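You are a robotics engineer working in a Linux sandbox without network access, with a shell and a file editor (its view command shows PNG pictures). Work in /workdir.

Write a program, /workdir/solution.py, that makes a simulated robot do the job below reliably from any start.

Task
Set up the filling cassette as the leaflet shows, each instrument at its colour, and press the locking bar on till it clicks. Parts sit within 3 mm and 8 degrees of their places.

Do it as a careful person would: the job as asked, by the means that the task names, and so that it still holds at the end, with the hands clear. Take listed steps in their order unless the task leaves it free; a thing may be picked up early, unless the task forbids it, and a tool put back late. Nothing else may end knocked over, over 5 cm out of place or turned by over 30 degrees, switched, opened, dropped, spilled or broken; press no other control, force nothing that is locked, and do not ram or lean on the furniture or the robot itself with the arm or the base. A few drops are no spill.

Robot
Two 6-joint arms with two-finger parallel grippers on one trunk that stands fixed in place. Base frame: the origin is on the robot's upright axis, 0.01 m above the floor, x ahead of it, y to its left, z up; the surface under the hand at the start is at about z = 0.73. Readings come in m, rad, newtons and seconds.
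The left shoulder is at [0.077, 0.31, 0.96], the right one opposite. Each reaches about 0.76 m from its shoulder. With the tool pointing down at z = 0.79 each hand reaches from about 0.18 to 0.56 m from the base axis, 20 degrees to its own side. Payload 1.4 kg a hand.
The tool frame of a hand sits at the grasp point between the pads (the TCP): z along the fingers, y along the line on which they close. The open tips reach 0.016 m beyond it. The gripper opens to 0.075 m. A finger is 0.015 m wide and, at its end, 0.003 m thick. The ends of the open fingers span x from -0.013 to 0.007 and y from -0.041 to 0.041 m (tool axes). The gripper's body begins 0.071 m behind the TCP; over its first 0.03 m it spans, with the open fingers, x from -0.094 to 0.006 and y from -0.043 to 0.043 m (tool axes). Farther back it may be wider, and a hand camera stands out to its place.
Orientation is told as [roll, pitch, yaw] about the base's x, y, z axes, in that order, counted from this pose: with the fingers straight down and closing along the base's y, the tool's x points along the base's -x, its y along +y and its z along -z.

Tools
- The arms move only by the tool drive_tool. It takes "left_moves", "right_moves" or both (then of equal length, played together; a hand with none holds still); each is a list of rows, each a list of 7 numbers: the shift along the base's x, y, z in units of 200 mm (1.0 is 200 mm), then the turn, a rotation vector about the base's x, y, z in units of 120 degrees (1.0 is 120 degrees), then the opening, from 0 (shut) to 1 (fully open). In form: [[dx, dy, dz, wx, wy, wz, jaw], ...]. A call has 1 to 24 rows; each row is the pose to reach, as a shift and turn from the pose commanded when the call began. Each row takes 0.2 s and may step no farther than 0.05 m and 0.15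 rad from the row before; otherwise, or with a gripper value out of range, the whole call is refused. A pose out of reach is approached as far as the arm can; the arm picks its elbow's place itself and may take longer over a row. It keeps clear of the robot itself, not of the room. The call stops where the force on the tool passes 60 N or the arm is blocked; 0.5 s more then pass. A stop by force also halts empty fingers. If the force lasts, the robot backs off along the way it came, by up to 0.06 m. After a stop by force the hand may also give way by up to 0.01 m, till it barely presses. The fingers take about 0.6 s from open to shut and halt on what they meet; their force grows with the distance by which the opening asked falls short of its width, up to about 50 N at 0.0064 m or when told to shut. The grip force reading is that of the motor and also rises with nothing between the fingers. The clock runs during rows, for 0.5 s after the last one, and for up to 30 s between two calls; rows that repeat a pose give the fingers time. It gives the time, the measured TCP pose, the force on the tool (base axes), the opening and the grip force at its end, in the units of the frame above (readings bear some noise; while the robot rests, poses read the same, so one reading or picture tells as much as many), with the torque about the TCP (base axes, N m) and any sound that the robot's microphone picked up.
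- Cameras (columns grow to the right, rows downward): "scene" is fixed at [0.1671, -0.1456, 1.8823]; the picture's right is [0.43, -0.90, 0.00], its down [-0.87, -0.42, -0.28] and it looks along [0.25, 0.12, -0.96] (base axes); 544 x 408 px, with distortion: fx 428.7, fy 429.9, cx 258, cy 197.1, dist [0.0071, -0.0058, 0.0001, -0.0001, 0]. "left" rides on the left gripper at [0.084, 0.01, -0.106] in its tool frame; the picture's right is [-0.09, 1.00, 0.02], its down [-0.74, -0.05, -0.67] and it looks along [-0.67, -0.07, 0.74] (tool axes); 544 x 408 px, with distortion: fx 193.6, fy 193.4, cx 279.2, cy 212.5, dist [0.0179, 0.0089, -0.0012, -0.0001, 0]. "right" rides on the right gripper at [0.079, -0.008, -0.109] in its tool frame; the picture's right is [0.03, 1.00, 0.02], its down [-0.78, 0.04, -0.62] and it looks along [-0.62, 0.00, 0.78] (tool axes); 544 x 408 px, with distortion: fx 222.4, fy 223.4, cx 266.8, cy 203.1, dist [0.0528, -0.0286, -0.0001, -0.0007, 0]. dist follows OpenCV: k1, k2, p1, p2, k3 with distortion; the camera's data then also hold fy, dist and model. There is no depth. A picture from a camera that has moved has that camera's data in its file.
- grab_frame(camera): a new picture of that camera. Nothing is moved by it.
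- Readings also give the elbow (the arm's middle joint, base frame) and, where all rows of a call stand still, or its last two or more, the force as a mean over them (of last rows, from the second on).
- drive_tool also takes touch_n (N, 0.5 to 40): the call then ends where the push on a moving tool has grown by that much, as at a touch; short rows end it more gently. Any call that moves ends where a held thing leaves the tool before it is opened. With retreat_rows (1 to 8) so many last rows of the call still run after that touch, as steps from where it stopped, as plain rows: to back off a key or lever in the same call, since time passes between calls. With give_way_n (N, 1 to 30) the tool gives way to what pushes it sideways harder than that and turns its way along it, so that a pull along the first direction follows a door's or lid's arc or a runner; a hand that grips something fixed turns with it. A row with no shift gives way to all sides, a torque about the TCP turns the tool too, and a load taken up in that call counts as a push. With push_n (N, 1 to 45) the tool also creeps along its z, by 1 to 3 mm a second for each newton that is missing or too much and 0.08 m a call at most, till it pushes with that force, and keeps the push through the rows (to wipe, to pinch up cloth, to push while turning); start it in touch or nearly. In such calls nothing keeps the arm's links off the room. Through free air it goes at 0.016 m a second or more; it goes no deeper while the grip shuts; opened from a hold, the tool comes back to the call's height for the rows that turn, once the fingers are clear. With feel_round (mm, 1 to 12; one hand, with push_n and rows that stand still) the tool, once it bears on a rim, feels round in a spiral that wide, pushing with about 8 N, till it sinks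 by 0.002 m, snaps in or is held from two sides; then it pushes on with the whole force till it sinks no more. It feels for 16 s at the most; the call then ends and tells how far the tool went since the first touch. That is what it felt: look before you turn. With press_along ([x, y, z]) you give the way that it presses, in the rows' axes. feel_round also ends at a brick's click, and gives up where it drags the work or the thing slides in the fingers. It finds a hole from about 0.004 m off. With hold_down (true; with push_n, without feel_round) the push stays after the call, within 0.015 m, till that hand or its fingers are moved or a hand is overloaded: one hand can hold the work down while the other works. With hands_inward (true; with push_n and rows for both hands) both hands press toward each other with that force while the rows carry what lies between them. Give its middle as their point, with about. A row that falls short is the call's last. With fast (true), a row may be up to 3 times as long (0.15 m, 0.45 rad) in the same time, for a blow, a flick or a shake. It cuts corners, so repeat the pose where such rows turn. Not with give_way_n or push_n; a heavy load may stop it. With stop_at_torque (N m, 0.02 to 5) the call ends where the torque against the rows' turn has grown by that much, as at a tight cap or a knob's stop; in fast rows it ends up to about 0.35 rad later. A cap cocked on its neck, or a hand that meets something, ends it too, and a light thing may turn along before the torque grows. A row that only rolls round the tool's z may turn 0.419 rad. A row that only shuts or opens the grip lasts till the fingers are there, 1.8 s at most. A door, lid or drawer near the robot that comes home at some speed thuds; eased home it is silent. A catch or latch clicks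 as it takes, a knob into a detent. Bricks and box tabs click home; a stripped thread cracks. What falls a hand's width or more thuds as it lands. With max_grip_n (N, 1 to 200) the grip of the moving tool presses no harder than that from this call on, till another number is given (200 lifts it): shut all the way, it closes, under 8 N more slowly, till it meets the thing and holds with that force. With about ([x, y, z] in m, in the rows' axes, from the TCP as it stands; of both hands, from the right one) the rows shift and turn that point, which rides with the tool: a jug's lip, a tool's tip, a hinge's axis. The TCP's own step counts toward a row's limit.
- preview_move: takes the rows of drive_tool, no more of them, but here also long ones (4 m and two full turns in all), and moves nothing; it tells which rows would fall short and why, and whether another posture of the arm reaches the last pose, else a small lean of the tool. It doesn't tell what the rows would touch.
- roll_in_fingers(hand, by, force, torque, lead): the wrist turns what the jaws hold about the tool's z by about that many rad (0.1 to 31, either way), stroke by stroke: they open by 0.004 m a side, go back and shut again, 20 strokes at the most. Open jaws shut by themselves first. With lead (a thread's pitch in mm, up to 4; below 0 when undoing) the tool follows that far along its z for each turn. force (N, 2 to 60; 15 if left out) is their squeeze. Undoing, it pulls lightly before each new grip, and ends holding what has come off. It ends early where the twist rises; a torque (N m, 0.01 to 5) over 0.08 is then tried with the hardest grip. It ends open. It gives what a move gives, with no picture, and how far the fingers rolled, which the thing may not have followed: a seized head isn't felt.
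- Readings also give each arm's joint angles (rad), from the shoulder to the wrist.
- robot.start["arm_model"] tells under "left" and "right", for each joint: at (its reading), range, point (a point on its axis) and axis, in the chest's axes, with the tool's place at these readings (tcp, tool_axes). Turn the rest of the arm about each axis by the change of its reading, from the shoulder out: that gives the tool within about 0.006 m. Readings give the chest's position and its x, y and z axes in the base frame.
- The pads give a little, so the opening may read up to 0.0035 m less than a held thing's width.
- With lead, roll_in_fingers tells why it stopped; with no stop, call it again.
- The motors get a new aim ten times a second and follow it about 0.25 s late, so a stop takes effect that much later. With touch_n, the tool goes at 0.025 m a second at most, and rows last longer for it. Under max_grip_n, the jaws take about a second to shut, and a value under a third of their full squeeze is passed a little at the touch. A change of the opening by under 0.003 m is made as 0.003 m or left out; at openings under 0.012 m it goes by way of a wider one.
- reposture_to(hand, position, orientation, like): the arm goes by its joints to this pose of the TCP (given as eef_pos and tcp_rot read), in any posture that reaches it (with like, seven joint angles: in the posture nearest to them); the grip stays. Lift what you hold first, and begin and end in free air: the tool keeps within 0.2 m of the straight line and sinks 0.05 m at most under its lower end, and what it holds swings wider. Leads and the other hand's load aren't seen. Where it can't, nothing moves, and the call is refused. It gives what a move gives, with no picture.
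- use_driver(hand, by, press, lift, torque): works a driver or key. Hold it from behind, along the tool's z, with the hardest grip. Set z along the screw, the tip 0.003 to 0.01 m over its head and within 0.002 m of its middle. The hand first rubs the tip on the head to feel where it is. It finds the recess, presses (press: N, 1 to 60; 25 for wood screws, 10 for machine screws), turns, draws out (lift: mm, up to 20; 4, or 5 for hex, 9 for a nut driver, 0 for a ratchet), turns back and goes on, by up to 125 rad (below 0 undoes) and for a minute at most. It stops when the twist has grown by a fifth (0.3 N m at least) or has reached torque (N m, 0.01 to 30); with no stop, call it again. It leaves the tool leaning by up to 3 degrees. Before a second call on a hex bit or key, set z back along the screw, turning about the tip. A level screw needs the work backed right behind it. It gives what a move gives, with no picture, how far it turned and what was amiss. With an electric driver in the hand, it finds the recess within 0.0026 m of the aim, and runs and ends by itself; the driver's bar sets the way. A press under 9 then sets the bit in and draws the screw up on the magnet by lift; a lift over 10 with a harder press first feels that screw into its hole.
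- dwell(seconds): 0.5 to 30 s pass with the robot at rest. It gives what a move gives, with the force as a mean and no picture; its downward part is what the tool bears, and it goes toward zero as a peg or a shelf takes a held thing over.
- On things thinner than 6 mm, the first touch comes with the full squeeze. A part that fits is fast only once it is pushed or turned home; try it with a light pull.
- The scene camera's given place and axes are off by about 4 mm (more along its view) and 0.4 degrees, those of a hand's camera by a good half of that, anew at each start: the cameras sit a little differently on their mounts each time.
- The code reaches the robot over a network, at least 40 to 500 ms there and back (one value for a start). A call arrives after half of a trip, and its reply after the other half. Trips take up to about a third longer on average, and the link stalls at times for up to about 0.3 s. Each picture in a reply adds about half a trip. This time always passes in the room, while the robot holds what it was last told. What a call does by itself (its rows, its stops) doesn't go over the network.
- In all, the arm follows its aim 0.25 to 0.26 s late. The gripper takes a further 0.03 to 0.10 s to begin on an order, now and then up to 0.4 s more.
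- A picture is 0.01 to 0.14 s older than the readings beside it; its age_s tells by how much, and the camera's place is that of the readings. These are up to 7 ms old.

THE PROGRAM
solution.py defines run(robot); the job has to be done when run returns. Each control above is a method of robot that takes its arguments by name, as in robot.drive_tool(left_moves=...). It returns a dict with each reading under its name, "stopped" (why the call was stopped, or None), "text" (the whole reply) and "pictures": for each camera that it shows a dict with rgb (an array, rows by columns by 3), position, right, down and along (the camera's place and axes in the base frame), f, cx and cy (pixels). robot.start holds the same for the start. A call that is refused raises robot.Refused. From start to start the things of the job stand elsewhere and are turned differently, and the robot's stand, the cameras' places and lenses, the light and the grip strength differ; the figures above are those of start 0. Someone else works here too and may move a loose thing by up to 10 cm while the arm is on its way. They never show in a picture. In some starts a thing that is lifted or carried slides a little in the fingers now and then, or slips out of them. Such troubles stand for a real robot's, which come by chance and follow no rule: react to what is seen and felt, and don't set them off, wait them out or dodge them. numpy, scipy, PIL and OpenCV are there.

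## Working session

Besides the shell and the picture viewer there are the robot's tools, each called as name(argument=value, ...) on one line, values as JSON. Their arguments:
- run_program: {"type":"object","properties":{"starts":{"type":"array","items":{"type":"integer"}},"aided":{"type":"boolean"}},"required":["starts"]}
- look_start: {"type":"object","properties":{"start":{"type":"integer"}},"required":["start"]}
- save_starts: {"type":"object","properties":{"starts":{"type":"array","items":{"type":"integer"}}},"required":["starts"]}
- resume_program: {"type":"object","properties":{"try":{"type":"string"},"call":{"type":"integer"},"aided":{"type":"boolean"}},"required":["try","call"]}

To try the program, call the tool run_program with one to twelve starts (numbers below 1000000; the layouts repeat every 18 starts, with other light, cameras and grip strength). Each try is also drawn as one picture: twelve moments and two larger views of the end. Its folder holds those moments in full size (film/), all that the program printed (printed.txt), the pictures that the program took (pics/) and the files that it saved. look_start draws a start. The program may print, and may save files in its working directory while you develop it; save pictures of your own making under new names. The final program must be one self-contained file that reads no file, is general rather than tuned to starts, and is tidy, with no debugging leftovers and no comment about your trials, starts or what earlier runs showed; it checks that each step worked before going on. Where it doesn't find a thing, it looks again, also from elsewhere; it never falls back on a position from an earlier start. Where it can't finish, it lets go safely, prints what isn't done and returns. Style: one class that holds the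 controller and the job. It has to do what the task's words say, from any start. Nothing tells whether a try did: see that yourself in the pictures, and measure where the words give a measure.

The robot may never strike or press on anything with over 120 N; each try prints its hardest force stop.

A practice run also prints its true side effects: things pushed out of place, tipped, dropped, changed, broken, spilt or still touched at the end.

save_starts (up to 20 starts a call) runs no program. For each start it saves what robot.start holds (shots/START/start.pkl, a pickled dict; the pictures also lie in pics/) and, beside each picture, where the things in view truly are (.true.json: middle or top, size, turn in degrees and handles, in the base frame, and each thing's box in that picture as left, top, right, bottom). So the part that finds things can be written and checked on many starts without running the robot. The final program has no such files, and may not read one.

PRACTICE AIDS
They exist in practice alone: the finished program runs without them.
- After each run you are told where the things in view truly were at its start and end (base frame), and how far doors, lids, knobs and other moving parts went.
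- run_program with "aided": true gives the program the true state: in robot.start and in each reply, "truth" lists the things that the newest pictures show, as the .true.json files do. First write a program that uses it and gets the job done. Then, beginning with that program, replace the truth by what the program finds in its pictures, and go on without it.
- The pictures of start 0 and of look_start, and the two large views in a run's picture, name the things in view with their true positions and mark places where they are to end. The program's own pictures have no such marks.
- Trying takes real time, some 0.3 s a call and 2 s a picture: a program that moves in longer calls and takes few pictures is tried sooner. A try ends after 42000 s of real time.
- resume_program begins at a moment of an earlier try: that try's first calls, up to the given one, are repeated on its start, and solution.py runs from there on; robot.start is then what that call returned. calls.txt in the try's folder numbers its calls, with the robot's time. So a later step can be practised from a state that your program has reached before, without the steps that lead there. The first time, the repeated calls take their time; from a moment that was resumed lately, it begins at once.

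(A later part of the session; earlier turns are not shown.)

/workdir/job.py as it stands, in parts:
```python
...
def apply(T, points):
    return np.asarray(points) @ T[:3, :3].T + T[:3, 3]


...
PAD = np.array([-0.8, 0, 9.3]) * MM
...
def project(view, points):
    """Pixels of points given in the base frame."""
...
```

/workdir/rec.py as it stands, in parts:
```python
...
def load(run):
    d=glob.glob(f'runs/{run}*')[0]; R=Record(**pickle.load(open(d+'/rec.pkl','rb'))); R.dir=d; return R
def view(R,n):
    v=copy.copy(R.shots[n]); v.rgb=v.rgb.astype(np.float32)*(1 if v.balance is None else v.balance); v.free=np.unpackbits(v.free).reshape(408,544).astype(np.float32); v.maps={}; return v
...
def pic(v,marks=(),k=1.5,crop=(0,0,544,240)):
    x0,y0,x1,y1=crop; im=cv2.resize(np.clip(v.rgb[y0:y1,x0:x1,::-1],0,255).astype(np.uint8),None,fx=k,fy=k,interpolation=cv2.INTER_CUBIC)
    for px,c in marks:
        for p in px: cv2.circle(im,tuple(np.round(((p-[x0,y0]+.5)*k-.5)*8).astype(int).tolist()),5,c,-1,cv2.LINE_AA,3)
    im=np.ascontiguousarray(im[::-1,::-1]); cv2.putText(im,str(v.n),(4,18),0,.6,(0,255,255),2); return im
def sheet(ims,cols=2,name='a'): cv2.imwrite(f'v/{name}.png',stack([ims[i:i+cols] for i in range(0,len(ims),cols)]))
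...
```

```bash
cd /workdir && cat src/3b_job.py
```

```text
    # ------------------------------------------------------------ keeping track of things

    def seat(self, part):
        return self.cassette @ pose(part.place * self.unit) @ turn("z", part.yaw)

    def solids(self, part, T=None):
        return [apply(part.pose if T is None else T, solid * self.unit) for solid in part.kind.solids]

    def foot(self, part, T):
        return apply(T, part.kind.shape.corners * self.unit)[:, 2].min()

    def others(self, part=None):
        return [other for other in self.parts if other is not part and other.pose is not None]

    def screens(self, part):
        """Everything that may hide some of this part."""
        return self.others(part) + [Record(pose=self.cassette, kind=PATTERN.kind)]

    def over_cassette(self, T):
        return (abs((inv(self.cassette) @ T)[:2, 3]) < np.array([145, 95]) * self.unit).all()

    def offset(self, part, T, goal):
        """The largest distance, sideways and in height, of the part's ends from where they should be."""
        points = part.kind.ends * self.unit
        error = min((apply(T @ option, points) - apply(goal, points) for option in part.turns[:2]), key=norm)
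        return norm(error[:, :2], axis=1).max(), abs(error[:, 2]).max()

    def move_cassette(self, found):
        """Takes a new pose for the cassette and for all that lies in it."""
        held = [arm.held for arm in self.arms.values()]
        for part in self.others():
            if self.over_cassette(part.pose) and not any(part is other for other in held):
                part.pose = found @ inv(self.cassette) @ part.pose
        self.cassette = found

    def sight_cassette(self, view):
        """Measures the cassette's pose anew, as this hand in this posture sees it."""
        level = self.levelled(self.cassette, self.table + FLOOR_HEIGHT * self.unit)
        for guess, shift in ((self.cassette, 0.0025), (level, 0.002), (level, 0.005)):
            found = track_cassette(view, guess, shift, self.unit, self.others())
            log('    cassette', None if found is None else difference(found, self.cassette) * 1e3)  #dev
            if found is not None:
                return self.move_cassette(found)
        self.astray = True
        raise RuntimeError("the cassette is not where it was")

    def regain_cassette(self):
        """Finds the cassette after it has been moved."""
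        hand = HANDS[int(self.cassette[1, 3] + self.chance.normal(0, 0.05) > 0)]
        self.park(HANDS[hand == HANDS[0]])
        self.arms[hand].jaw = 1.0
        self.move_cassette(self.levelled(self.find_cassette(hand)[1], self.table + FLOOR_HEIGHT * self.unit))
        self.astray = False

    def at_rest(self, part, T, limit=0.03):
        """The pose with a tilt under the limit taken out; an instrument's roll is taken as none."""
        if part.kind is HANDLE:
            slope = np.arcsin(T[2, 0]) if abs(T[2, 0]) > limit else 0.0
            return pose(T[:3, 3], rot(UP * np.arctan2(T[1, 0], T[0, 0])) @ rot(-ACROSS * slope))
        index = abs(T[2, :3]).argmax()
        lean = np.cross(T[:3, index] * np.sign(T[2, index]), UP)
        middle = pose(part.kind.shape.points.mean(0) * self.unit)
        return nudged(T @ middle, np.r_[0, 0, 0, lean]) @ inv(middle) if norm(lean) < limit else T

    def refit(self, view, part, guess, shift, rise=0.003, tilt=0.005):
        """A convincing fit of a lying part within about this shift, rise and tilt of a guess; or None."""
        guess = self.at_rest(part, guess)
        corners = part.kind.shape.corners * self.unit
        yaw = 1e-4 if len(part.turns) > 2 and abs(guess[2, 2]) > 0.9 else min(shift / corners.max(), 0.15)
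        frame = guess if part.kind is HANDLE else pose(apply(guess, corners.mean(0)))
        spread = [shift, shift, rise, 1e-4 if part.kind is HANDLE else tilt, tilt, yaw]
        fit = fit_part(view, part, guess, frame, spread, self.unit, self.screens(part))
        log_fit(view, part, guess, fit)  #dev
        if fit and part.kind is STAND:
            fit.pose = by_the_burs(view, fit.pose, self.unit)
        return fit if convincing(part, fit) else None

    def locate(self, view, part, shift):
        """Measures the pose of a lying part from close by; gives how far it is from where it was thought to be."""
        before, level = part.pose, self.at_rest(part, part.pose, 0.5)
        fits = [self.refit(view, part, level, shift, min(shift, 0.003))]
        if not fits[0] or fits[0].edge < 0.5 or not np.allclose(level, self.at_rest(part, before)):
            fits += [self.refit(view, part, level, 2 * shift), self.refit(view, part, before, shift, shift, 30 * shift)]
        best = fits[np.argmax([merit(fit) - 0.05 * rank for rank, fit in enumerate(fits)])]
        part.last, part.pose = before, best and best.pose
        if best is None:
            raise RuntimeError(f"the {part.name} is not where it was")
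        return max(self.offset(part, part.pose, before))

    def judge(self, view, part, leeway):
        """Looks whether a part is in its seat; it counts as seated within the leeway of its place."""
        seat = self.seat(part)
        fit, loose = (fit_part(view, part, seat, seat, [0.002, 0.0015, rise, 15 * rise, 15 * rise, 0.015], self.unit,
                               self.screens(part)) for rise in (0.00005, 0.003))
        log_fit(view, part, seat, fit); log_fit(view, part, seat, loose)  #dev
        inside = convincing(part, fit) and (abs((inv(seat) @ fit.pose)[:2, 3]) < [0.007, 0.003]).all()
        if inside and loose and loose.edge > fit.edge + 0.06:
            inside = self.offset(part, loose.pose, seat)[1] < 0.0035
        if inside and part.kind is STAND:
            inside = by_the_burs(view, fit.pose, self.unit)[2, 2] > 0.9
        part.seated = inside and norm(difference(fit.pose, seat)[:3]) < leeway
        log('  JUDGE', view.n, part.name, part.seated, fit and untwist(inv(seat) @ fit.pose)[:3] * 1e3, fit and '%.2f' % fit.edge)  #dev
        if inside:
            part.pose = fit.pose
        return inside

    def detect(self, view, part, around, toppled):
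        """Looks for a part anywhere in a picture of a place; for a small one, toppled only if so told."""
        best, lead = None, 0
        for rest in part.kind.rests if toppled or part.kind is RAIL or part.kind is BAR else part.kind.rests[:1]:
            for support in (16, 3) if part.kind is HANDLE else (5,):
                for T in part_candidates(view, part, rest, around, self.table + support * self.unit, self.unit):
                    for tilt in (0.005, 0.15) if toppled else (0.005,):
                        fit = self.refit(view, part, T, 0.005, 0.003 + 0.03 * tilt, tilt)
                        score = merit(fit) + 0.1 * rest[2, 2] - 0.7 * tilt
                        if score > lead and fit.share > (0.5 if toppled else 0.7) and self.possible(part, fit.pose):
                            best, lead = fit.pose, score
        if best is not None and len(part.turns) == 1:
            lead = mirror_lead(view, self.at_rest(part, best), self.unit)
            log('    mirror', lead)  #dev
            best = None if lead is None or abs(lead) < 0.03 else best @ turn("z", 0 if lead > 0 else 180)
        if best is not None:
            part.pose = self.at_rest(part, best)
            log('  found', view.n, part.name, best[:3, 3] * 1e3, best[2, :3])  #dev

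    def possible(self, part, T):
        """Whether a part could lie at this pose: about on the table, within reach, and not inside another part."""
        for other in self.others(part):
            corners = other.kind.shape.corners
            middle = apply(inv(other.pose) @ T, part.kind.shape.corners.mean(0) * self.unit) / self.unit
            if ((middle > corners.min(0) - 2) & (middle < corners.max(0) + 2)).all():
                return False
        reach = min(norm((T[:3, 3] - shoulder(hand))[:2]) for hand in HANDS)
        return reach < 0.72 and -0.008 < self.foot(part, T) - self.table < 0.04

    def look_at(self, aim, distance, heading=0):
        """A picture of a place on the table by the hand that gets there best; None if neither does."""
        poses, costs = [], []
        for yaw in range(-90, 91, 15):
            for pitch in range(-20, 31, 10):
                T = pose(aim) @ turn("z", yaw) @ turn("y", -pitch) @ DOWN
                poses.append(T @ pose(np.array([0.33, 0, -0.94]) * distance - [0.08, 0, -0.11]))
                costs.append(abs(pitch + 5) / 20 + abs(yaw - heading) / 60 + 100 * (poses[-1][2, 3] < self.table + 0.08))
        costs = np.array([costs + reach_cost(hand, np.array(poses)) for hand in HANDS])
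        costs += [[norm(self.tool(hand)[:2, 3] - aim[:2])] for hand in HANDS]
        if costs.min() > 100:
            return None
        side, index = np.unravel_index(costs.argmin(), costs.shape)
        self.bring_in(HANDS[side], poses[index])
        return self.look(HANDS[side])

    def search(self, part):
        """Looks where the part was last, or beside its fellows, and from there on over the table."""
        fellows = [other for other in self.parts if (other.kind is HANDLE) == (part.kind is HANDLE)]
        places = [np.array([x, y]) for x in (0.3, 0.42, 0.54) for y in np.arange(-0.54, 0.5, 0.17)]
        visited = []
        for count in range(16):
            near = [other.pose[:2, 3] for other in fellows if other.pose is not None and not other.seated]
            likely = self.cassette[:2, 3] + ([0, 0.3] if part.kind is HANDLE else [0.02, -0.32])
            likely = part.last[:2, 3] if part.last is not None else np.mean(near, 0) if near else likely
            fresh = [p for p in [likely + [x, 0] for x in (0, 0.07, -0.075)] + places
                     if all(norm((p - seen) * [1, 0.6]) > 0.05 for seen in visited)]
            visited.append(min(fresh, key=lambda p: norm(p - likely)))
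            distance = 0.19 if part.last is not None and count == 0 else 0.27 if part.kind is HANDLE else 0.23
            view = self.look_at(np.r_[visited[-1], self.table + 0.02], distance, self.chance.normal(0, 30) * (count > 1))
            log(' search', part.name, visited[-1] * 1e3)  #dev
            for other in fellows if view else ():
                if other.pose is None:
                    self.detect(view, other, visited[-1], other is part and (part.last is not None or count > 6))
            if part.pose is not None:
                return
        raise RuntimeError(f"the {part.name} was not found")

    def survey(self, view, part):
        """Measures anew what lies around a part; what is gone from there counts as lost."""
        for other in self.others(part):
            if not other.seated and norm(other.pose[:3, 3] - part.pose[:3, 3]) < 0.08:
                fit = self.refit(view, other, other.pose, 0.003)
                if fit and fit.share > 0.5:
                    other.pose = self.at_rest(other, fit.pose)

    # ------------------------------------------------------------ planning

    def obstacles(self, part):
        solids = [apply(self.cassette, solid * self.unit) for solid in CASSETTE]
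        return solids + [solid for other in self.others(part) for solid in self.solids(other)]

    def room(self, part, T):
        """What stands around a part at this pose, with a tight and with an ample margin."""
        foot, middle = self.foot(part, T), T[:3, 3]
        solids = [box((-1, 2), (-1, 1), (min(foot, self.table + 0.007),))] + self.obstacles(part)
        if part.kind is HANDLE and foot > self.table + 0.009 and not self.over_cassette(T):
            solids += [apply(self.at_rest(part, T), rib * self.unit) for rib in RACK_RIBS]
        return Record(middle=middle, reliefs=[relief(middle, solids, MM), relief(middle, solids, 4.5 * MM)])

    def best_move(self, part, start, goals, boldness=0.0):
        """The best hand, grip and end pose for carrying a part from a start to one place; or None."""
        tools, widths, costs = grips(part.kind, start, self.unit)
        costs = costs + boldness * self.chance.random(len(costs))
        ends = goals[:, None] @ tools
        total = np.array([costs + reach_cost(hand, start @ tools) + reach_cost(hand, ends) for hand in HANDS])
        total += lean_cost(start @ tools) + lean_cost(ends)
        usable = np.isfinite(total).any((0, 1))
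        if not usable.any():
            return None
        total[..., usable] += crowding(self.room(part, start), start @ tools[usable], widths[usable])
        h, t, g = np.unravel_index(np.argsort(total, None)[:1500], total.shape)
        total = total[h, t, g] + crowding(self.room(part, goals[0]), ends[t, g], widths[g])
        i = total.argmin()
        move = Record(hand=HANDS[h[i]], grip=tools[g[i]], width=widths[g[i]], goal=goals[t[i]], cost=total[i])
        return move if np.isfinite(move.cost) else None

    def stopovers(self, part):
        """Free places where a part can be set down in order to take it anew."""
        size = part.kind.shape.corners.max()
        spots = [T for kind, T in self.vacated if (kind is HANDLE) == (part.kind is HANDLE)
                 and kind.shape.corners.max() > 0.7 * size]
        if part.kind is HANDLE:
            spots += [self.seat(other) for other in self.parts if other.kind is HANDLE]
            spots += [self.cassette @ pose(np.array([-24, 0, 5]) * self.unit)]
        elif not self.over_cassette(part.pose):
            spots += [self.upright(part, part.pose)]
        points = (part.kind.shape.points[::7] * [1, 0.8, 0] + [0, 0, 3]) * self.unit
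        solids = self.obstacles(part)
        return [T for T in spots if intrusion(relief(T[:3, 3], solids, 0.2 * MM), T[:3, 3], apply(T, points)) < 0]

    def upright(self, part, T):
        """The pose in which a part would stand where it lies."""
        return self.levelled(T, self.foot(part, T))

    def tipped_up(self, part, spot):
        """Poses over a spot from which a toppled part, let go, falls a quarter turn nearer to upright."""
        R, poses = part.pose[:3, :3], []
        axis = np.cross(R[:, 2], UP) if R[2, 2] > -0.7 else R[:, 0]
        angle = np.arccos(R[2, 2]) if R[2, 2] > -0.7 else np.pi / 2
        standing = rot(axis / norm(axis) * angle) @ R
        heading = np.arctan2(spot[1, 0], spot[0, 0]) - np.arctan2(standing[1, 0], standing[0, 0])
        for yaw in (0, 180) if part.kind is RAIL or part.kind is BAR else range(0, 360, 30):
            for tilt in np.radians([25, 35, 42] if part.kind is BAR else [12, 24]):
                T = pose(spot[:3, 3], rot(UP * (heading + np.radians(yaw))) @ rot(axis / norm(axis) * (angle - tilt)) @ R)
                poses.append(raised(T, spot[2, 3] - self.foot(part, T)))
        return np.array(poses)

    def plan(self, part, boldness):
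        """The next move that brings the part to its seat, or nearer to it."""
        seats = self.seat(part) @ np.array(part.turns)
        toppled = part.kind is not HANDLE and part.pose[2, 2] < 0.7
        best = None if toppled else self.best_move(part, part.pose, seats, boldness)
        final = best
        for spot in self.stopovers(part) if best is None or best.cost > 4.5 else ():
            goals = self.tipped_up(part, spot) if toppled else spot @ np.array(part.kind.turns)
            first = self.best_move(part, part.pose, goals, boldness)
            second = first and self.best_move(part, spot if toppled else first.goal, seats)
            if second and (best is None or first.cost + second.cost + 2 < best.cost):
                best = first
                best.cost += second.cost + 2
        if best is None:
            raise RuntimeError(f"no grip brings the {part.name} to its place")
        best.final, best.guided = best is final, self.over_cassette(best.goal)
        best.relative = inv(self.cassette) @ best.goal
        return best
```

```bash
cd /workdir && cat src/3c_job.py; cat dev/base.py dev/full.py; cat build.sh; cat brief.py show.py rec.py
```

```text
    # ------------------------------------------------------------ taking

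    def near_seat(self, part):
        return max(self.offset(part, part.pose, self.seat(part))) < 0.008

    def approach(self, part, boldness):
        """Brings a hand over the part and measures it there; gives the move."""
        for _ in range(3):
            move = self.plan(part, boldness)
            log('PLAN', self.robot.n, part.name, move.hand, angles(part.pose @ move.grip), '>', angles(move.goal @ move.grip), 'cost %.1f' % move.cost, apply(move.grip, PAD) * 1e3, '' if move.final else move.goal[:3, 3] * 1e3)  #dev
            self.bring_in(move.hand, raised(part.pose @ move.grip, 0.055))
            view = self.look(move.hand)
            if self.over_cassette(part.pose):
                self.sight_cassette(view)
            move.inside = self.near_seat(part) and self.judge(view, part, 0)
            moved = 0 if move.inside else self.locate(view, part, 0.004)
            self.survey(view, part)
            crowded = crowding(self.room(part, part.pose), (part.pose @ move.grip)[None], np.array([move.width]))
            if moved < 0.008 and np.isfinite(crowded):
                return move
        raise RuntimeError(f"the {part.name} could not be measured")

    def pick(self, part, move):
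        hand, arm = move.hand, self.arms[move.hand]
        arm.jaw = (move.width + 2 * PLAY) / JAW
        tip = apply(part.pose @ move.grip, gripper_points(move.width))[:, 2].min()
        above = np.vstack(self.solids(part))[:, 2].max() - tip + 0.005
        self.move(hand, raised(part.pose @ move.grip, above + 0.002), step=0.015)
        if move.inside:
            self.sight_cassette(self.look(hand))
        elif self.locate(self.look(hand), part, 0.0015) > 0.006:
            raise RuntimeError(f"the {part.name} has moved")
        grasp = part.pose @ move.grip
        self.settle(hand, raised(grasp, above), 0.001)
        self.sink(hand, raised(grasp, 0.0005))
        self.settle(hand, grasp, 0.0009)
        log('   at grasp', difference(self.tool(hand), grasp) * 1e3)  #dev
        if self.tool(hand)[2, 3] > grasp[2, 3] + 0.003:
            raise RuntimeError(f"the fingers did not get round the {part.name}")
        self.set_jaw(hand, 0, max_grip_n=GRIP_FORCE)
        log('   gap %.1f' % ((self.gap(hand) - move.width) * 1e3), self.reply[hand + '_grip_force'])  #dev
        if abs(self.gap(hand) - move.width + MM) > 3.5 * MM:
            raise RuntimeError(f"the {part.name} is not in the fingers")
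        view = self.look(hand)
        if move.inside:
            self.sight_cassette(view)
        part.last = part.pose
        self.take_hold(view, part, move.grip)
        if not self.over_cassette(part.last) and not any(norm(T - part.last) < 0.02 for _, T in self.vacated):
            self.vacated.append((part.kind, self.at_rest(part, part.last) if part.kind is HANDLE
                                 else self.upright(part, part.last)))

    def fit_held(self, view, slide):
        """A fit of the held part, which may have slid in the fingers by about this much; or None."""
        arm = self.arms[view.name]
        part, guess = arm.held, view.tool @ arm.anchor
        spread = [slide, 0.3 * min(slide, 0.002), slide, 0.01, 25 * slide, 0.01]
        fit = fit_part(view, part, guess, view.tool @ pose(PAD), spread, self.unit, self.screens(part))
        log_fit(view, part, guess, fit)  #dev
        return fit if convincing(part, fit) else None

    def take_hold(self, view, part, grip):
        """Notes how a part sits in the fingers. Its distance stays as it was measured, as a soft part shrinks."""
        arm = self.arms[view.name]
        hold = inv(view.tool) @ part.pose
        hold = pose(-ACROSS * apply(hold @ grip, PAD)[1]) @ hold
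        arm.held, arm.anchor, arm.lifted = part, hold, False
        for slide in (0.003, 0.001) if part.kind is RAIL else (0.001,):
            fit = self.fit_held(view, slide)
            arm.anchor = inv(view.tool) @ fit.pose if fit else arm.anchor
        sight = (PAD - arm.mount[:3, 3]) / norm(PAD - arm.mount[:3, 3])
        arm.bias = pose(sight * (sight @ (apply(hold @ grip, PAD) - apply(arm.anchor @ grip, PAD))))
        arm.hold = arm.bias @ arm.anchor
        log('   bias', arm.bias[:3, 3] * 1e3)  #dev

    def sight_held(self, view):
        """Measures how the part sits in the fingers now. It counts as slid only where that fits clearly better."""
        arm = self.arms[view.name]
        best = self.fit_held(view, 0.0007)
        for slide in (0.003, 0.009):
            fit = self.fit_held(view, slide)
            if merit(fit) > max(merit(best) + 0.1, 0.7):
                best, arm.anchor = fit, inv(view.tool) @ fit.pose
                log('   SLID', view.n)  #dev
        arm.hold = arm.bias @ (inv(view.tool) @ best.pose if best else arm.anchor)
        arm.held.pose = view.tool @ arm.hold

    # ------------------------------------------------------------ setting down

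    def carry(self, hand, goal, height):
        """Lifts the held part just clear of everything and takes it to this height over a goal."""
        arm = self.arms[hand]
        part, here, there = arm.held, self.tool(hand), goal @ inv(arm.hold)
        top = max(solid[:, 2].max() for solid in self.obstacles(part)) + 0.012
        load = np.vstack(self.solids(part, arm.hold) + gripper_hulls(self.gap(hand)))
        up, down = (max(top - apply(T, load)[:, 2].min(), 0.014, least) for T, least in ((here, 0), (there, height)))
        arm.lifted = True
        self.move(hand, raised(here, 0.012), step=0.006)
        self.move(hand, raised(here, up), raised(there, down), raised(there, height), step=0.025)

    def measure(self, move):
        """Sees the held part and the cassette in one picture, and from that the pose that the part is to end in."""
        part = self.arms[move.hand].held
        if self.gap(move.hand) < 0.5 * move.width:
            raise RuntimeError(f"the {part.name} has slipped out")
        view = self.look(move.hand)
        self.sight_held(view)
        if move.guided:
            self.sight_cassette(view)
            move.goal = self.cassette @ move.relative
        if len(part.turns) > 2 and move.goal[2, 2] > 0.999:
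            spin = inv(move.goal) @ part.pose
            move.goal = move.goal @ pose(R=rot(UP * np.arctan2(spin[1, 0], spin[0, 0])))
        log('   error', view.n, untwist(inv(move.goal) @ part.pose) * 1e3)  #dev

    def align(self, move, aside, tolerance):
        """Steers the held part till it hangs at this offset from its goal."""
        arm = self.arms[move.hand]
        for count in range(5):
            sideways, vertical = self.offset(arm.held, arm.held.pose, pose(aside) @ move.goal)
            if sideways < tolerance * (1 + 0.15 * count) and vertical < 0.0018:
                return
            target = pose(aside) @ move.goal @ inv(arm.hold)
            if joints(move.hand, target)[1] < 0:
                raise RuntimeError(f"the {arm.held.name} has turned too far in the fingers")
            self.settle(move.hand, target, 0.6 * tolerance)
            self.measure(move)

    def lower(self, part, move):
        """Carries the part to its goal and lowers it; where it meets an edge, lifts it and tries a little aside."""
        hand, arm, entry = move.hand, self.arms[move.hand], part.kind.entry * self.unit
        self.carry(hand, move.goal, entry + 0.016)
        for aside in (0, 0, 1.2 * MM, -1.2 * MM):
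            self.measure(move)
            self.align(move, UP * (entry + 0.003) + aside * self.tool(hand)[:3, 0],
                       part.kind.aim * MM if move.guided else 2 * MM)
            self.sink(hand, move.goal @ inv(arm.hold))
            self.measure(move)
            sideways, vertical = self.offset(part, part.pose, move.goal)
            log('   down %.1f %.1f' % (sideways * 1e3, vertical * 1e3), self.reply[hand + '_contact_force'])  #dev
            if vertical < entry - 0.0028 or self.clicked or not move.final:
                arm.lifted = False
                return
            self.shift(hand, np.r_[0, 0, entry + 0.006, 0, 0, 0])
        raise RuntimeError(f"the {part.name} does not go in")

    def put(self, part, move):
        """Sets the held part down where the move ends. One that is in its seat already need not be lifted."""
        if not (move.final and move.inside and (part.kind is HANDLE or part.kind is BAR)):
            self.lower(part, move)
        if part.kind is BAR and move.final:
            self.press(move.hand)
        elif part.kind is HANDLE and move.final:
            self.centre(move)
        self.let_go(move.hand)

    def centre(self, move):
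        """Slides an instrument along its notches till it lies midway."""
        part = self.arms[move.hand].held
        for count in range(5):
            seat = self.seat(part)
            along, _, high = (inv(seat) @ part.pose)[:3, 3]
            if abs(along) < 0.0006 + 0.0001 * count and high < 0.002:
                return
            self.shift(move.hand, np.r_[-0.7 * along * seat[:3, 0] + 0.7 * (0.0007 - high) * UP, 0, 0, 0])
            self.measure(move)

    def press(self, hand):
        """Pushes down, harder each time, till the click is heard; then takes the push off."""
        arm = self.arms[hand]
        self.set_jaw(hand, 0, max_grip_n=200)
        for force in (8, 18, 30, 45):
            if not self.clicked:
                self.drive(hand, [arm.command] * 8, push_n=force, press_along=[0, 0, -1])
                log('   pressed', force, self.reply[hand + '_contact_force'], difference(self.read(hand), arm.command) * 1e3)  #dev
        for depth in () if self.clicked else (0.004, 0.004, -0.008):
            self.shift(hand, np.r_[0, 0, -depth, 0, 0, 0])
            log('   pressed', 50, self.reply[hand + '_contact_force'], difference(self.read(hand), arm.command) * 1e3)  #dev
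        self.drive(hand, [arm.command] * 12, push_n=2, press_along=[0, 0, -1])
        log('   after', self.reply[hand + '_contact_force'], difference(self.read(hand), arm.command) * 1e3); self.look(hand)  #dev

    def let_go(self, hand):
        """Opens the fingers a little and lifts the hand clear."""
        arm = self.arms[hand]
        arm.held = None
        if arm.jaw == 0:
            self.set_jaw(hand, self.gap(hand) + 2 * PLAY + MM)
        if self.tool(hand)[2, 3] < self.table + 0.07:
            self.shift(hand, np.r_[0, 0, 0.015, 0, 0, 0])
            self.move(hand, raised(self.tool(hand), 0.04))
            log('   clear', difference(self.read(hand), arm.command) * 1e3)  #dev

    def back_out(self, hand):
        """After a setback: a part that is still carried goes back where it came from, and the hand lets go."""
        arm = self.arms[hand]
        with suppress(RuntimeError):
            if arm.held and arm.lifted and self.gap(hand) > 0.004:
                self.carry(hand, arm.held.last, 0.008)
                self.shift(hand, np.r_[0, 0, -0.008, 0, 0, 0], touch_n=8)
        for _ in range(2):
            with suppress(RuntimeError):
                return self.let_go(hand)

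    # ------------------------------------------------------------ the steps

    def inspect(self, place):
        """A picture from above of a place in the cassette, with the cassette measured in it."""
        aim = apply(self.cassette, np.array([place[0], place[1], 15]) * self.unit)
        view = self.look_at(aim, 0.19) or self.look_at(aim, 0.26)
        if view is None:
            raise RuntimeError("the cassette is out of reach")
        self.sight_cassette(view)
        return view

    def install(self, part):
        """Brings a part to its seat, in as many moves as it takes, and sees that it sits there."""
        setbacks = 0
        for count in range(10):
            try:
                if self.astray:
                    self.regain_cassette()
                if part.pose is None:
                    self.search(part)
                move = self.approach(part, 0.4 * setbacks)
                self.clicked = False
                self.pick(part, move)
                self.put(part, move)
                if move.final:
                    view = self.inspect(part.place)
                    if not self.judge(view, part, min(part.kind.leeway + 0.15 * count, 2.7) * MM):
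                        self.locate(view, part, 0.004)
            except RuntimeError as error:
                log('SETBACK', self.robot.n, error)  #dev
                part.trouble, setbacks = str(error), setbacks + 1
                for hand in HANDS:
                    self.back_out(hand)
                if part.pose is not None:
                    part.last, part.pose = part.pose, None
            if part.kind is BAR:
                part.seated = self.clicked
            if part.seated or setbacks > 5:
                return

    def review(self):
        """Looks over the whole cassette: is each part still in its seat?"""
        spots = np.array([-76, 28, 110])
        for x in spots:
            view = self.inspect([x, 0])
            for part in self.parts:
                if part.seated and x == spots[abs(spots - part.place[0]).argmin()]:
                    self.judge(view, part, 2.8 * MM)

    def run(self):
        self.calibrate()
        for part in self.parts:
            if part.pose is None:
                self.search(part)
        for _ in range(1):
            for part in self.parts[:-1]:
                if not part.seated:
                    self.install(part)
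            self.review()
            if all(part.seated for part in self.parts[:-1]):
                break
        self.install(self.parts[-1])
        for hand in HANDS:
            self.park(hand)


# ======== development only
import pickle, time, os, copy
np.set_printoptions(precision=1, suppress=True, linewidth=200)
LOG = open('log.txt', 'a', buffering=1) if not os.environ.get('OFFLINE') else None
def log(*a): print(*a, file=LOG)
class Tap:
    def __init__(s, robot): s.r = robot; s.start = robot.start; s.Refused = robot.Refused; s.n = 0; s.rec = []; s.truth = []
    def __getattr__(s, name):
        def f(**k):
            r = getattr(s.r, name)(**k); s.n += 1; s.rec.append((name, k, r))
            if name == 'grab_frame': s.truth = r.get('truth') or []
            if r.get('stopped'): log('  STOPPED', s.n, r['stopped'])
            for key in r:
                if 'sound' in key or 'hear' in key: log('  SOUND', s.n, key, r[key])
            return r
        return f
def log_fit(view, part, guess, fit):
    if fit is None: log('    fit', getattr(view, 'n', ''), part.name, None)
    else: log('    fit', getattr(view, 'n', ''), part.name, difference(fit.pose, guess) * 1e3, 'sh %.2f e %.2f t %.2f f %.2f' % (fit.share, fit.edge, fit.tint, fit.fill), '' if convincing(part, fit) else 'NO')
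def angles(T):
    y = T[:3, 1]; yaw = np.arctan2(-y[0], y[1]); roll = np.arcsin(y[2]); L = (rot(UP * yaw) @ rot(ALONG * roll)).T @ T[:3, 2]
    return 'yaw %.0f pitch %.0f roll %.0f' % tuple(np.degrees([yaw, np.arctan2(L[0], -L[2]), roll]))
import traceback
def run(robot):
    tap = Tap(robot); j = CassetteJob(tap); t = time.time(); shots = {}
    look = j.look
    def spy(camera):
        v = look(camera); w = copy.copy(v); w.maps = {}; w.rgb = tap.rec[-1][2]['pictures'][camera]['rgb']; w.free = np.packbits(v.free > .5)
        w.balance = j.balance.get(camera); w.truth = tap.truth; w.cassette = j.cassette; w.parts = [(p.pose, p.seated) for p in j.parts]
        a = j.arms.get(camera); w.held = None if not a or not a.held else (next(i for i, p in enumerate(j.parts) if p is a.held), a.hold); w.gap = a and j.gap(camera); w.command = a and a.command
        shots[v.n] = w; return v
    j.look = spy
    try: j.run()
    except Exception: log(traceback.format_exc()); print(traceback.format_exc()[-600:])
    j.look('scene')
    print('real %.0f s, %d calls, %d pictures, not seated:' % (time.time() - t, tap.n, len(shots)), [p.name for p in j.parts if not p.seated])
    calls = [(n, k, {a: b for a, b in r.items() if a not in ('pictures', 'truth')}) for n, k, r in tap.rec]
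    pickle.dump(dict(shots=shots, calls=calls, unit=j.unit, table=j.table, vacated=[T for _, T in j.vacated], arms={h: Record(**{**vars(a), 'held': None}) for h, a in j.arms.items()}), open('rec.pkl', 'wb'))
#!/bin/bash
cd /workdir
cat src/*.py dev/base.py > job.py
if [ -n "$1" ]; then cat job.py $(for t in "$@"; do echo dev/$t.py; done) > solution.py; else cat src/*.py | grep -v '#dev$' > solution.py; fi
python3 -m py_compile solution.py
import sys,re,glob
for d in sorted(glob.glob('runs/'+sys.argv[1]+'*')):
    print('==',d); out=''
    for l in open(d+'/log.txt'):
        w=l.replace('[',' ').replace(']',' ').split()
        if not w: continue
        if w[0]=='PLAN': out+=f"\n{w[1]} {w[2][:3]}{'' if l.count('[')==1 else '*'} "
        elif w[0]=='error': out+='.'
        elif w[0]=='down': out+=f"d{w[1]}/{w[2]} "
        elif w[0]=='JUDGE':
            ok='True' in w; k=w.index(str(ok)); out+=(f"{w[2][:3]}{'+' if ok else '-NO'}({','.join(w[k+1:k+3]+w[-1:]*(not ok))}) " if not ok or len(sys.argv)>2 else '+')
        elif w[0]=='SETBACK': out+='!'+' '.join(w[1:2]+w[3:])[:60]+' '
        elif w[0]=='SLID': out+='~'
        elif w[0]=='search': out+='S'
        elif w[0]=='SOUND': out+=f'<{w[1]} {" ".join(w[3:])}>'
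        elif w[0]=='pressed': out+='P'+w[1]+' '
        elif w[0]=='Traceback': out+='CRASH'
    L=out.split('\n'); print(' | '.join(x.strip() for x in L))
# show.py  run:n:partindex ...   crops around the believed pose after picture n
from rec import *
cache={}; ims=[]
K=float(os.environ.get('K',3)); W=int(os.environ.get('W',45)); H=int(os.environ.get('H',W))
for a in sys.argv[1:]:
    r,ns,i=a.split(':'); R=cache.get(r) or load(r); cache[r]=R; i=int(i)
    for n in ns.split(','):
        n=min(R.shots,key=lambda m:abs(m-int(n))); j,v=state(R,n); nxt=R.shots[min([m for m in R.shots if m>n] or [n])]; p=j.parts[i]
        T=v.tool@nxt.held[1] if nxt.held and nxt.held[0]==i else nxt.parts[i][0]; c=(0,255,0)
        if T is None or (v.held and not nxt.held): T=p.pose; c=(0,0,255)
        e=outline(v,p.kind.shape,T,R.unit,j.screens(p)); x,y=project(v,apply(T,p.kind.shape.corners.mean(0)*R.unit)).astype(int)
        x=np.clip(x,W,544-W); y=np.clip(y,H,408-H); ims.append(pic(v,[(e.pixels,c)],K,(x-W,y-H,x+W,y+H)))
sheet(ims,max(1,int(1400/(2*W*K))))
import os,sys; os.environ['OFFLINE']='1'
from job import *
import pickle,glob,time
from tomo import stack
np.set_printoptions(precision=1,suppress=True,linewidth=200)
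def load(run):
    d=glob.glob(f'runs/{run}*')[0]; R=Record(**pickle.load(open(d+'/rec.pkl','rb'))); R.dir=d; return R
def view(R,n):
    v=copy.copy(R.shots[n]); v.rgb=v.rgb.astype(np.float32)*(1 if v.balance is None else v.balance); v.free=np.unpackbits(v.free).reshape(408,544).astype(np.float32); v.maps={}; return v
def state(R,n):
    v=view(R,n); j=CassetteJob.__new__(CassetteJob); j.unit=R.unit; j.table=R.table; j.vacated=[]; j.cassette=v.cassette; j.parts=make_parts(); j.arms=copy.deepcopy(R.arms); j.robot=Record(n=n); j.chance=np.random.default_rng(0)
    for p,(T,s) in zip(j.parts,v.parts): p.pose,p.seated=T,s
    if v.held: a=j.arms[v.name]; a.held=j.parts[v.held[0]]; a.hold=v.held[1]
    return j,v
def thing(v,name):
    L=[t for t in v.truth if t['name'].startswith(name)]; return L[0] if L else None
def pic(v,marks=(),k=1.5,crop=(0,0,544,240)):
    x0,y0,x1,y1=crop; im=cv2.resize(np.clip(v.rgb[y0:y1,x0:x1,::-1],0,255).astype(np.uint8),None,fx=k,fy=k,interpolation=cv2.INTER_CUBIC)
    for px,c in marks:
        for p in px: cv2.circle(im,tuple(np.round(((p-[x0,y0]+.5)*k-.5)*8).astype(int).tolist()),5,c,-1,cv2.LINE_AA,3)
    im=np.ascontiguousarray(im[::-1,::-1]); cv2.putText(im,str(v.n),(4,18),0,.6,(0,255,255),2); return im
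def sheet(ims,cols=2,name='a'): cv2.imwrite(f'v/{name}.png',stack([ims[i:i+cols] for i in range(0,len(ims),cols)]))
if __name__=='__main__':
    R=load(sys.argv[1]); ns=[min(R.shots,key=lambda m:abs(m-int(n))) for n in sys.argv[2:]]; big=len(ns)<=6
    sheet([pic(view(R,n),k=1.5 if big else 1) for n in ns],2 if big else 3)
```

```bash
cd /workdir && python3 brief.py 012 | sed -e 's/d[0-9.]*\/[0-9.]* //g' | cut -c1-1500
```

```text
== runs/012_start0
SSSS | 45 rai ...+ | 66 rai ...+ | 86 red* ...| 109 red | 112 red ....+ | 134 ora* !145 in row 6 (left hand): the held thing left the tool; the  S | 148 ora ..~.+ | 173 yel | 175 yel ....~.....+ | 213 gre* ...| 233 gre ......+ | 261 blu ..........blu-NO(-3.2,-0.3,0.52) | 302 blu blu-NO(-3.3,-0.4,0.53) ..+ | 321 pur ....+ | 347 whi ...whi-NO(-1.7,0.7,0.84) | 372 whi whi-NO(-1.7,0.6,0.84) ..+ | 389 bla !401 in row 8 (left hand): the held thing left the tool; the  S | 404 bla ...bla-NO(-2.2,0.4,0.73) | 429 bla bla-NO(-2.3,0.4,0.64) ..+ | 447 pel ..~.~...~..~.~!511 cassette is not where it was SSS | 522 pel .~..!556 cassette is not where it was SSS | 567 pel !569 grip brings the pellet holder to its place SSS | 571 pel ~....~!610 cassette is not where it was SSS | 619 pel* !636 fingers did not get round the pellet holder SSS | 638 pel* !655 fingers did not get round the pellet holder | 655 lin !672 fingers did not get round the liner cup S | 674 lin !691 fingers did not get round the liner cup S | 693 lin !710 fingers did not get round the liner cup S | 712 lin !729 fingers did not get round the liner cup S | 731 lin !748 fingers did not get round the liner cup S | 750 lin !767 fingers did not get round the liner cup | 767 bur !784 fingers did not get round the bur stand S | 786 bur !803 fingers did not get round the bur stand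 S | 805 bur !822 fingers did not get round the bur stand S | 824 bur !841 fingers did not get round the bur stand S | 843 bur !860 fingers did not get roun
== runs/012_start1
SSSSSSSS | 52 rai ...+ | 77 rai ...+ | 100 red ........red-NO(4.,-0.6,0.66) | 133 red red-NO(3.9,-0.5,0.60) ....+ | 154 ora ...+ | 179 yel ...+ | 201 gre ~.~.....+ | 235 blu ...+ | 257 pur ....+ | 286 whi .....+ | 314 bla .........+ | 348 pel .~.~..........................!512 pellet holder does not go in S | 521 pel .~......~.~..~..................!687 pellet holder does not go in S | 695 pel .~..~.~.~.~....~.~.~.~CRASH
== runs/012_start2
SSSS | 44 rai ....+ | 71 rai ...+ | 91 red ......+ | 122 ora ~....+ | 148 yel ...+ | 168 gre ....+ | 190 blu .....+ | 218 pur ...pur-NO(2.2,0.1,0.36) | 238 pur pur-NO(2.4,0.5,0.29) ...+ | 259 whi ...+ | 281 bla ....+ | 309 pel .~..............~........!429 pellet holder does not go in S | 437 pel .~............!495 pellet holder does not go in S | 504 pel ~.~.~.~..~...~~.~.~.~.~.~..~.....~..CRASH
== runs/012_start3
SSSSS | 46 rai ...+ | 70 rai ...+ | 91 red ...+ | 116 ora ...~....+ | 148 yel .~......yel-NO(2.7,0.6,0.61) | 181 yel yel-NO(2.6,0.7,0.58) ...+ | 202 gre ...+ | 227 blu ...+ | 249 pur ......pur-NO(-1.,1.1,0.25) | 275 pur pur-NO(-0.9,0.8,0.25) ..pur-NO(-0.,1.7,0.31) | 294 pur pur-NO(0.4,1.6,0.28) + | 309 whi .....whi-NO(2.1,0.7,0.73) | 339 whi whi-NO(2.1,0.7,0.66) ..+ | 357 bla ~.~...bla-NO(-5.4,-0.2,0.50) | 382 bla bla-NO(-5.3,-0.1,0.44) !397 fingers did not get round the black instrument S!401 grip brings the black instrument to its place S!403 grip brings the black instrument to its place S | 405 bla | 407 bla ~..~...!430 cassette is not where it was !441 cassette was not found S | 449 bla bla-NO(-6.,-0.4,0.41) ..+ | 466 pel .~................pel-NO(0.1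,0.7,0.23) !553 pellet holder is not where it was S | 555 pel* !557 pellet holder is not where it was S!559 grip brings the pellet holder to its place S | 561 pel* !563 pellet holder is not where it was S | 565 pel* !567 pellet holder is not where it was S!569 grip brings the pellet holder to its place | 569 lin .......+ | 617 bur ..~........+++++++++++++ | 683 loc ...P8 P18 <706 snap>P30 +
== runs/012_start4
SS | 40 rai ....+ | 68 rai .....+ | 95 red ...red-NO(1.8,0.,0.57) | 119 red red-NO(2.,-0.1,0.50) ....+ | 141 ora ...+ | 163 yel ...+ | 183 gre ......gre-NO(-1.4,-1.,0.47) | 213 gre gre-NO(-1.3,-1.,0.53) ..+ | 232 blu ...+ | 256 pur .....+ | 284 whi !287 white instrument is not where it was SSS | 293 whi .........whi-NO(2.4,-0.4,0.76) | 332 whi whi-NO(2.5,-0.4,0.79) ...+ | 356 bla .......bla-NO(-3.1,0.5,0.78) | 390 bla bla-NO(-2.9,0.5,0.74) ...+ | 411 pel .~...~.~.........~.~.CRASH
== runs/012_start5
SSSSSSS | 49 rai ....+ | 75 rai ...+ | 96 red ........red-NO(1.7,0.5,0.62) | 127 red red-NO(1.6,0.5,0.53) ..+ | 145 ora ~...+ | 169 yel ~.....+ | 195 gre ...+ | 217 blu ...+ | 236 pur ......+ | 262 whi ...+ | 284 bla ~........+ | 318 pel .~.....pel-NO(-0.9,0.6,0.18) !357 pellet holder is not where it was S | 359 pel* !361 grip brings the pellet holder to its place S!363 grip brings the pellet holder to its place SSS!365 grip brings the pellet holder to its place SSS | 367 pel* !384 fingers did not get round the pellet holder SSS!386 grip brings the pellet holder to its place | 386 lin !403 fingers did not get round the liner cup S | 407 lin !424 fingers did not get round the liner cup S | 428 lin !445 fingers did not get round the liner cup S | 449 lin !466 fingers did not get round the liner cup S | 470 lin !487 fingers did not get round the liner cup S | 491 lin !508 fingers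 did not get round the liner cup | 510 bur !512 bur stand is not where it was SSSSSS | 530 bur !533 bur stand is not where it was SSS | 539 bur !541 bur stand is not where it was SSS | 547 bur !549 bur stand is not where it was SSS | 555 bur !557 bur stand is not where it was SSS | 563 bur !565 bur stand is not where it was ++++++++++!576 grip brings the locking bar to its place SSS!582 grip brings the locking bar to its place SSS!588 grip brings the locking bar to its place SSS!594 grip brings the locking bar to its place SSSS!602 grip brings the locking bar to its place SSS!608 grip brings the locking 
== runs/012_start6
SSSSS | 46 rai ...+ | 70 rai .....+ | 96 red ........red-NO(3.8,0.1,0.53) | 130 red red-NO(3.8,0.1,0.56) ...+ | 148 ora ......+ | 174 yel ......+ | 202 gre ....+ | 224 blu .....+ | 248 pur ...+ | 270 whi ...+ | 294 bla ........+ | 326 pel .~.~.~~...........~.~.~.~..CRASH
== runs/012_start7
SSSS | 44 rai ....+ | 72 rai ...+ | 93 red ...red-NO(2.,0.7,0.71) | 114 red red-NO(2.2,0.7,0.62) ..+ | 132 ora ...+ | 154 yel ...+ | 176 gre ...+ | 198 blu ~...+ | 219 pur .......+ | 247 whi ~...+ | 269 bla ...bla-NO(-1.7,0.2,0.74) | 292 bla bla-NO(-1.8,0.2,0.60) .~..+ | 314 pel .~..~........pel-NO(0.4,-2.4,0.28) | 375 pel pel-NO(2.3,2.9,0.23) !377 pellet holder is not where it was S!379 grip brings the pellet holder to its place S!381 grip brings the pellet holder to its place S | 383 pel !386 pellet holder is not where it was S | 388 pel !391 pellet holder is not where it was S!393 grip brings the pellet holder to its place | 393 lin ....+ | 425 bur ...+++++++++++++ | 458 loc .....<492 snap>P8 +
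== runs/012_start8
SSSSSSS | 50 rai ..........+ | 91 rai | 93 rai ....+ | 121 red ...red-NO(2.,0.1,0.61) | 146 red !149 cassette is not where it was SSS | 158 red* | 161 red* !179 fingers did not get round the red instrument SSS | 187 red* | 189 red* ...| 212 red !216 grip brings the red instrument to its place S!218 grip brings the red instrument to its place S!220 grip brings the red instrument to its place S!222 grip brings the red instrument to its place | 222 ora ....+ | 246 yel ...+ | 267 gre | 270 gre ........!302 cassette is not where it was S | 306 gre !308 cassette is not where it was S | 312 gre gre-NO(-1.9,0.4,0.36) ...+ | 330 blu ........!364 cassette is not where it was S | 368 blu blu-NO(1.2,-0.5,0.38) ....+ | 389 pur ........+ | 424 whi ...whi-NO(1.9,-0.,0.67) | 449 whi whi-NO(1.8,-0.,0.62) ....+ | 471 bla .......+ | 506 pel .~............!561 pellet holder does not go in S | 569 pel .......+ | 607 lin ..~.+ | 630 bur ...+++++++++++++ | 661 loc ...P8 P18 <681 snap>P30 +
== runs/012_start9
SSSS | 44 rai ...+ | 65 rai !69 rail is not where it was S | 73 rai ..........+ | 116 red ......red-NO(-2.8,0.4,0.60) | 151 red red-NO(-2.4,0.3,0.33) ..+ | 172 ora ...+ | 195 yel ..~...+ | 223 gre .......gre-NO(-1.4,0.6,0.52) | 254 gre gre-NO(-1.6,0.5,0.46) ..+ | 274 blu ......+ | 304 pur ....pur-NO(-2.2,1.1,0.38) | 331 pur pur-NO(-2.4,1.1,0.38) .~..+ | 351 whi .....whi-NO(2.1,-0.3,0.80) | 383 whi whi-NO(2.2,-0.2,0.80) ...+ | 405 bla* ...| 426 bla ...+ | 448 pel .~........~........!523 pellet holder does not go in S | 531 pel .~...........................!699 pellet holder does not go in S | 707 pel .~....~.~.......~.~.......!823 pellet holder does not go in S | 831 pel ~..~~.~.~.~.!889 in row 3 (right hand): the force on the tool passed its  S | 897 pel .~..................~....~...!1050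 pellet holder does not go in S | 1058 pel ..~.....~..~..~......~...~..~.~.....!1224 pellet holder does not go in | 1230 lin ..~....!1263 cassette is not where it was S | 1273 lin* ...!1300 grip brings the liner cup to its place S!1302 grip brings the liner cup to its place S | 1304 lin* !1317 fingers did not get round the liner cup S | 1321 lin* !1323 grip brings the liner cup to its place S!1325 grip brings the liner cup to its place | 1325 bur .~.....~....++++++++++++ | 1382 loc ...P8 P18 P30 <1408 snap>P45 +
```

```bash
cd /workdir && awk '/PLAN 348 /,/SETBACK/' runs/012_start1/log.txt | head -70 | cut -c1-170; python3 - <<'E'
from rec import *
R=load('012_start1'); print([n for n in R.shots if 348<=n<=400])
E
```

```text
PLAN 348 pellet holder right yaw -15 pitch 5 roll -0 > yaw 50 pitch 5 roll 0 cost 0.1 [ 0.  -0.  21.4] 
    fit 350 pellet holder [ 0.9  0.  -1.2 -0.3  2.8  0. ] sh 1.00 e 0.67 t 0.52 f 0.19 
    fit 352 pellet holder [ 0.9 -0.8  1.  -0.4  2.9  0. ] sh 1.00 e 0.62 t 0.42 f 0.16 
   at grasp [-0.8  0.5  0.2 -0.7  4.3 -1.1]
   gap -1.3 21.0
    fit 356 pellet holder [-0.8  0.3  0.8  3.7 26.   0.1] sh 0.60 e 0.57 t 0.30 f 0.11 
   bias [-0.4  0.1  0.6]
    fit 360 pellet holder [  0.1  -0.    0.4  11.2 -12.8  -0.1] sh 0.60 e 0.55 t 0.07 f 0.10 NO
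    fit 360 pellet holder [ 0.1 -0.  -0.1 -9.9  4.6  0.2] sh 0.62 e 0.48 t 0.07 f 0.10 NO
    fit 360 pellet holder [  -7.    -9.5   -3.3 -244.5  192.7    6.4] sh 0.70 e 0.37 t 0.14 f 0.14 NO
    cassette [ 0.4  2.   0.7  2.2 -3.3  3. ]
   error 360 [-1.4  1.4 23.8  5.   4.6 -0. ]
    fit 367 pellet holder [  0.1  -0.2   0.4   8.9 -12.3  -0.1] sh 0.60 e 0.66 t -0.00 f 0.10 NO
    fit 367 pellet holder [ -4.7  -6.3   5.  -64.2  53.6   1.4] sh 0.59 e 0.47 t 0.30 f 0.16 
   SLID 367
    fit 367 pellet holder [-0.3 -0.6  0.6 -3.4  0.2  0.3] sh 0.60 e 0.52 t 0.28 f 0.16 
    cassette [ 0.8 -0.6  0.5 -1.1 -0.6 -2.1]
   error 367 [-8.8  2.5 14.2 27.7 86.1 -1.2]
    fit 371 pellet holder [-0.1 -0.4  0.2 -4.8 -2.6  1.7] sh 0.60 e 0.38 t 0.21 f 0.12 
    fit 371 pellet holder [ -4.7  -6.2   2.4 -85.8  68.5   1.8] sh 0.61 e 0.52 t 0.17 f 0.14 
    fit 371 pellet holder [ -5.9  -8.5   6.7 -56.8  35.2   4.2] sh 0.60 e 0.50 t 0.24 f 0.14 
   SLID 371
    cassette [-0.2  0.5  0.3  2.3  0.8  0.9]
   error 371 [-10.9   1.8  17.6   7.1  70.1  -0.2]
    fit 378 pellet holder [ 0.3  0.4  0.5 -3.9  1.  -0.1] sh 0.58 e 0.22 t 0.01 f 0.08 NO
    fit 378 pellet holder [  2.3   2.5   5.1  40.9 -35.2  -0.3] sh 0.56 e 0.41 t 0.09 f 0.10 NO
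    fit 378 pellet holder [  5.    7.3  -2.4 -49.6  42.4  -0.6] sh 0.59 e 0.47 t 0.01 f 0.08 NO
    cassette [-1.7 -2.  -2.5 -8.7  6.1 -0.7]
   error 378 [  9.5  -5.6  11.7 -10.3 -27.4  -0.1]
    fit 385 pellet holder [-0.1  0.1  0.4  6.4  0.2 -2.2] sh 0.58 e 0.20 t 0.01 f 0.08 NO
    fit 385 pellet holder [  2.2   2.5   4.7  14.6 -11.8   0.1] sh 0.55 e 0.42 t 0.09 f 0.10 NO
    fit 385 pellet holder [  6.4   8.6   1.9  62.6 -48.2  -1.4] sh 0.54 e 0.47 t 0.13 f 0.11 
    cassette [-0.3 -0.8 -0.6 -2.2  3.2 -0.3]
   error 385 [ 10.1  -5.9  10.9 -13.7 -28.9  -0.2]
    fit 392 pellet holder [ 0.   0.1  0.4  3.3  2.6 -1.2] sh 0.60 e 0.20 t 0.02 f 0.08 NO
    fit 392 pellet holder [  2.1   2.4   4.8   8.9 -10.5  -0.1] sh 0.55 e 0.40 t 0.07 f 0.10 NO
    fit 392 pellet holder [  6.    8.3   2.1  57.5 -44.3  -1.8] sh 0.55 e 0.46 t 0.15 f 0.11 
    cassette [-0.7  0.2  0.1 -0.6  0.5  1.3]
   error 392 [ 10.1  -6.   10.8 -10.7 -25.4  -0.1]
    fit 394 pellet holder [ 0.   0.2  0.4 -0.4  3.2 -2. ] sh 0.59 e 0.27 t 0.03 f 0.08 NO
    fit 394 pellet holder [   0.8    0.9    5.5 -142.9  116.8    1.3] sh 0.51 e 0.41 t 0.03 f 0.09 NO
    fit 394 pellet holder [  0.2  -0.2   7.7 -99.3  79.3   2.3] sh 0.55 e 0.34 t 0.04 f 0.10 NO
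    cassette [ 0.2 -1.2 -0.9 -2.4  1.5 -2.5]
   error 394 [ 12.4  -6.8   7.6 -19.2 -44.   -0.4]
   down 14.3 7.3 [0.3, 3.5, 11.4]
    fit 396 pellet holder [ 0.1  0.1 -0.2  2.  -4.1 -0.2] sh 0.58 e 0.26 t 0.07 f 0.09 NO
    fit 396 pellet holder [-0.7 -0.2  0.6  2.9 -2.9 -2. ] sh 0.58 e 0.24 t 0.09 f 0.09 NO
    fit 396 pellet holder [   6.6    7.3   20.3 -226.   184.8    7.3] sh 0.29 e 0.18 t 0.00 f 0.15 NO
    cassette None
    cassette None
    cassette [ -7.2  -8.9   3.4   7.6 -10.1 -48.6]
   error 396 [ 4.9 -6.1 11.1 22.  33.6 -0.4]
    fit 403 pellet holder [ 0.2  0.2 -0.1 -1.5 -4.5 -0.3] sh 0.58 e 0.24 t 0.04 f 0.08 NO
    fit 403 pellet holder [ -2.3  -1.7   1.9 -21.2  13.5  -3.3] sh 0.57 e 0.26 t 0.04 f 0.09 NO
    fit 403 pellet holder [  5.1   6.7   4.9 -38.2  24.7  -0.4] sh 0.53 e 0.34 t 0.08 f 0.10 NO
    cassette [-1.4  0.8 -1.2 -2.   3.5  0.7]
   error 403 [ 4.3 -5.4 11.  -8.4 -9.  -0. ]
    fit 410 pellet holder [ 0.1 -0.   0.3 -4.1 -0.7  0.5] sh 0.58 e 0.22 t 0.03 f 0.09 NO
    fit 410 pellet holder [  4.4   6.2   5.3 -36.7  27.1  -0.8] sh 0.53 e 0.33 t 0.11 f 0.11 NO
    fit 410 pellet holder [  5.3   6.4  20.9 -50.3  34.6   0.4] sh 0.33 e 0.38 t -0.00 f 0.11 NO
    cassette [-0.5 -0.2 -0.3 -0.2  2.4  1.3]
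   error 410 [  6.6  -5.3  10.1  -9.  -10.1  -0. ]
    fit 417 pellet holder [-0.   0.1 -0.3  0.8 -4.3 -2.9] sh 0.58 e 0.23 t 0.02 f 0.08 NO
    fit 417 pellet holder [  4.3   6.3   5.3 -38.   26.4  -1. ] sh 0.53 e 0.33 t 0.08 f 0.11 NO
    fit 417 pellet holder [  4.5   5.4  21.4 -51.6  35.3   0.3] sh 0.32 e 0.42 t -0.00 f 0.11 NO
    cassette [-0.5  0.3  0.2  0.   0.1  0.4]
   error 417 [ 6.3 -5.1 10.2 -8.2 -9.3 -0. ]
    fit 424 pellet holder [ 0.1  0.2 -0.2  4.8 -3.   0.2] sh 0.60 e 0.23 t 0.02 f 0.09 NO
    fit 424 pellet holder [  4.    5.7   6.2 -25.9  16.1  -1.1] sh 0.53 e 0.38 t 0.08 f 0.12 NO
    fit 424 pellet holder [  4.3   6.1   5.8 -26.1  17.2  -1.1] sh 0.53 e 0.37 t 0.08 f 0.12 NO
[348, 350, 352, 356, 360, 367, 371, 378, 385, 392, 394, 396]
```

```bash
cd /workdir && cat > k1.py <<'E'
from rec import *
# raw crops around the held holder
ims=[]
for a in sys.argv[1:]:
    r,ns=a.split(':'); R=load(r)
    for n in ns.split(','):
        n=min(R.shots,key=lambda m:abs(m-int(n))); v=view(R,n)
        x,y=project(v,apply(v.tool,PAD)).astype(int); W=55
        ims.append(pic(v,[],3.2,(x-W,y-W,x+W,y+W)))
sheet(ims,4)
E
python3 k1.py 012_start1:352,356,360,367 012_start2:313,317,321,325 012_start8:573,577,582,590
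```

```text
(no output)
```

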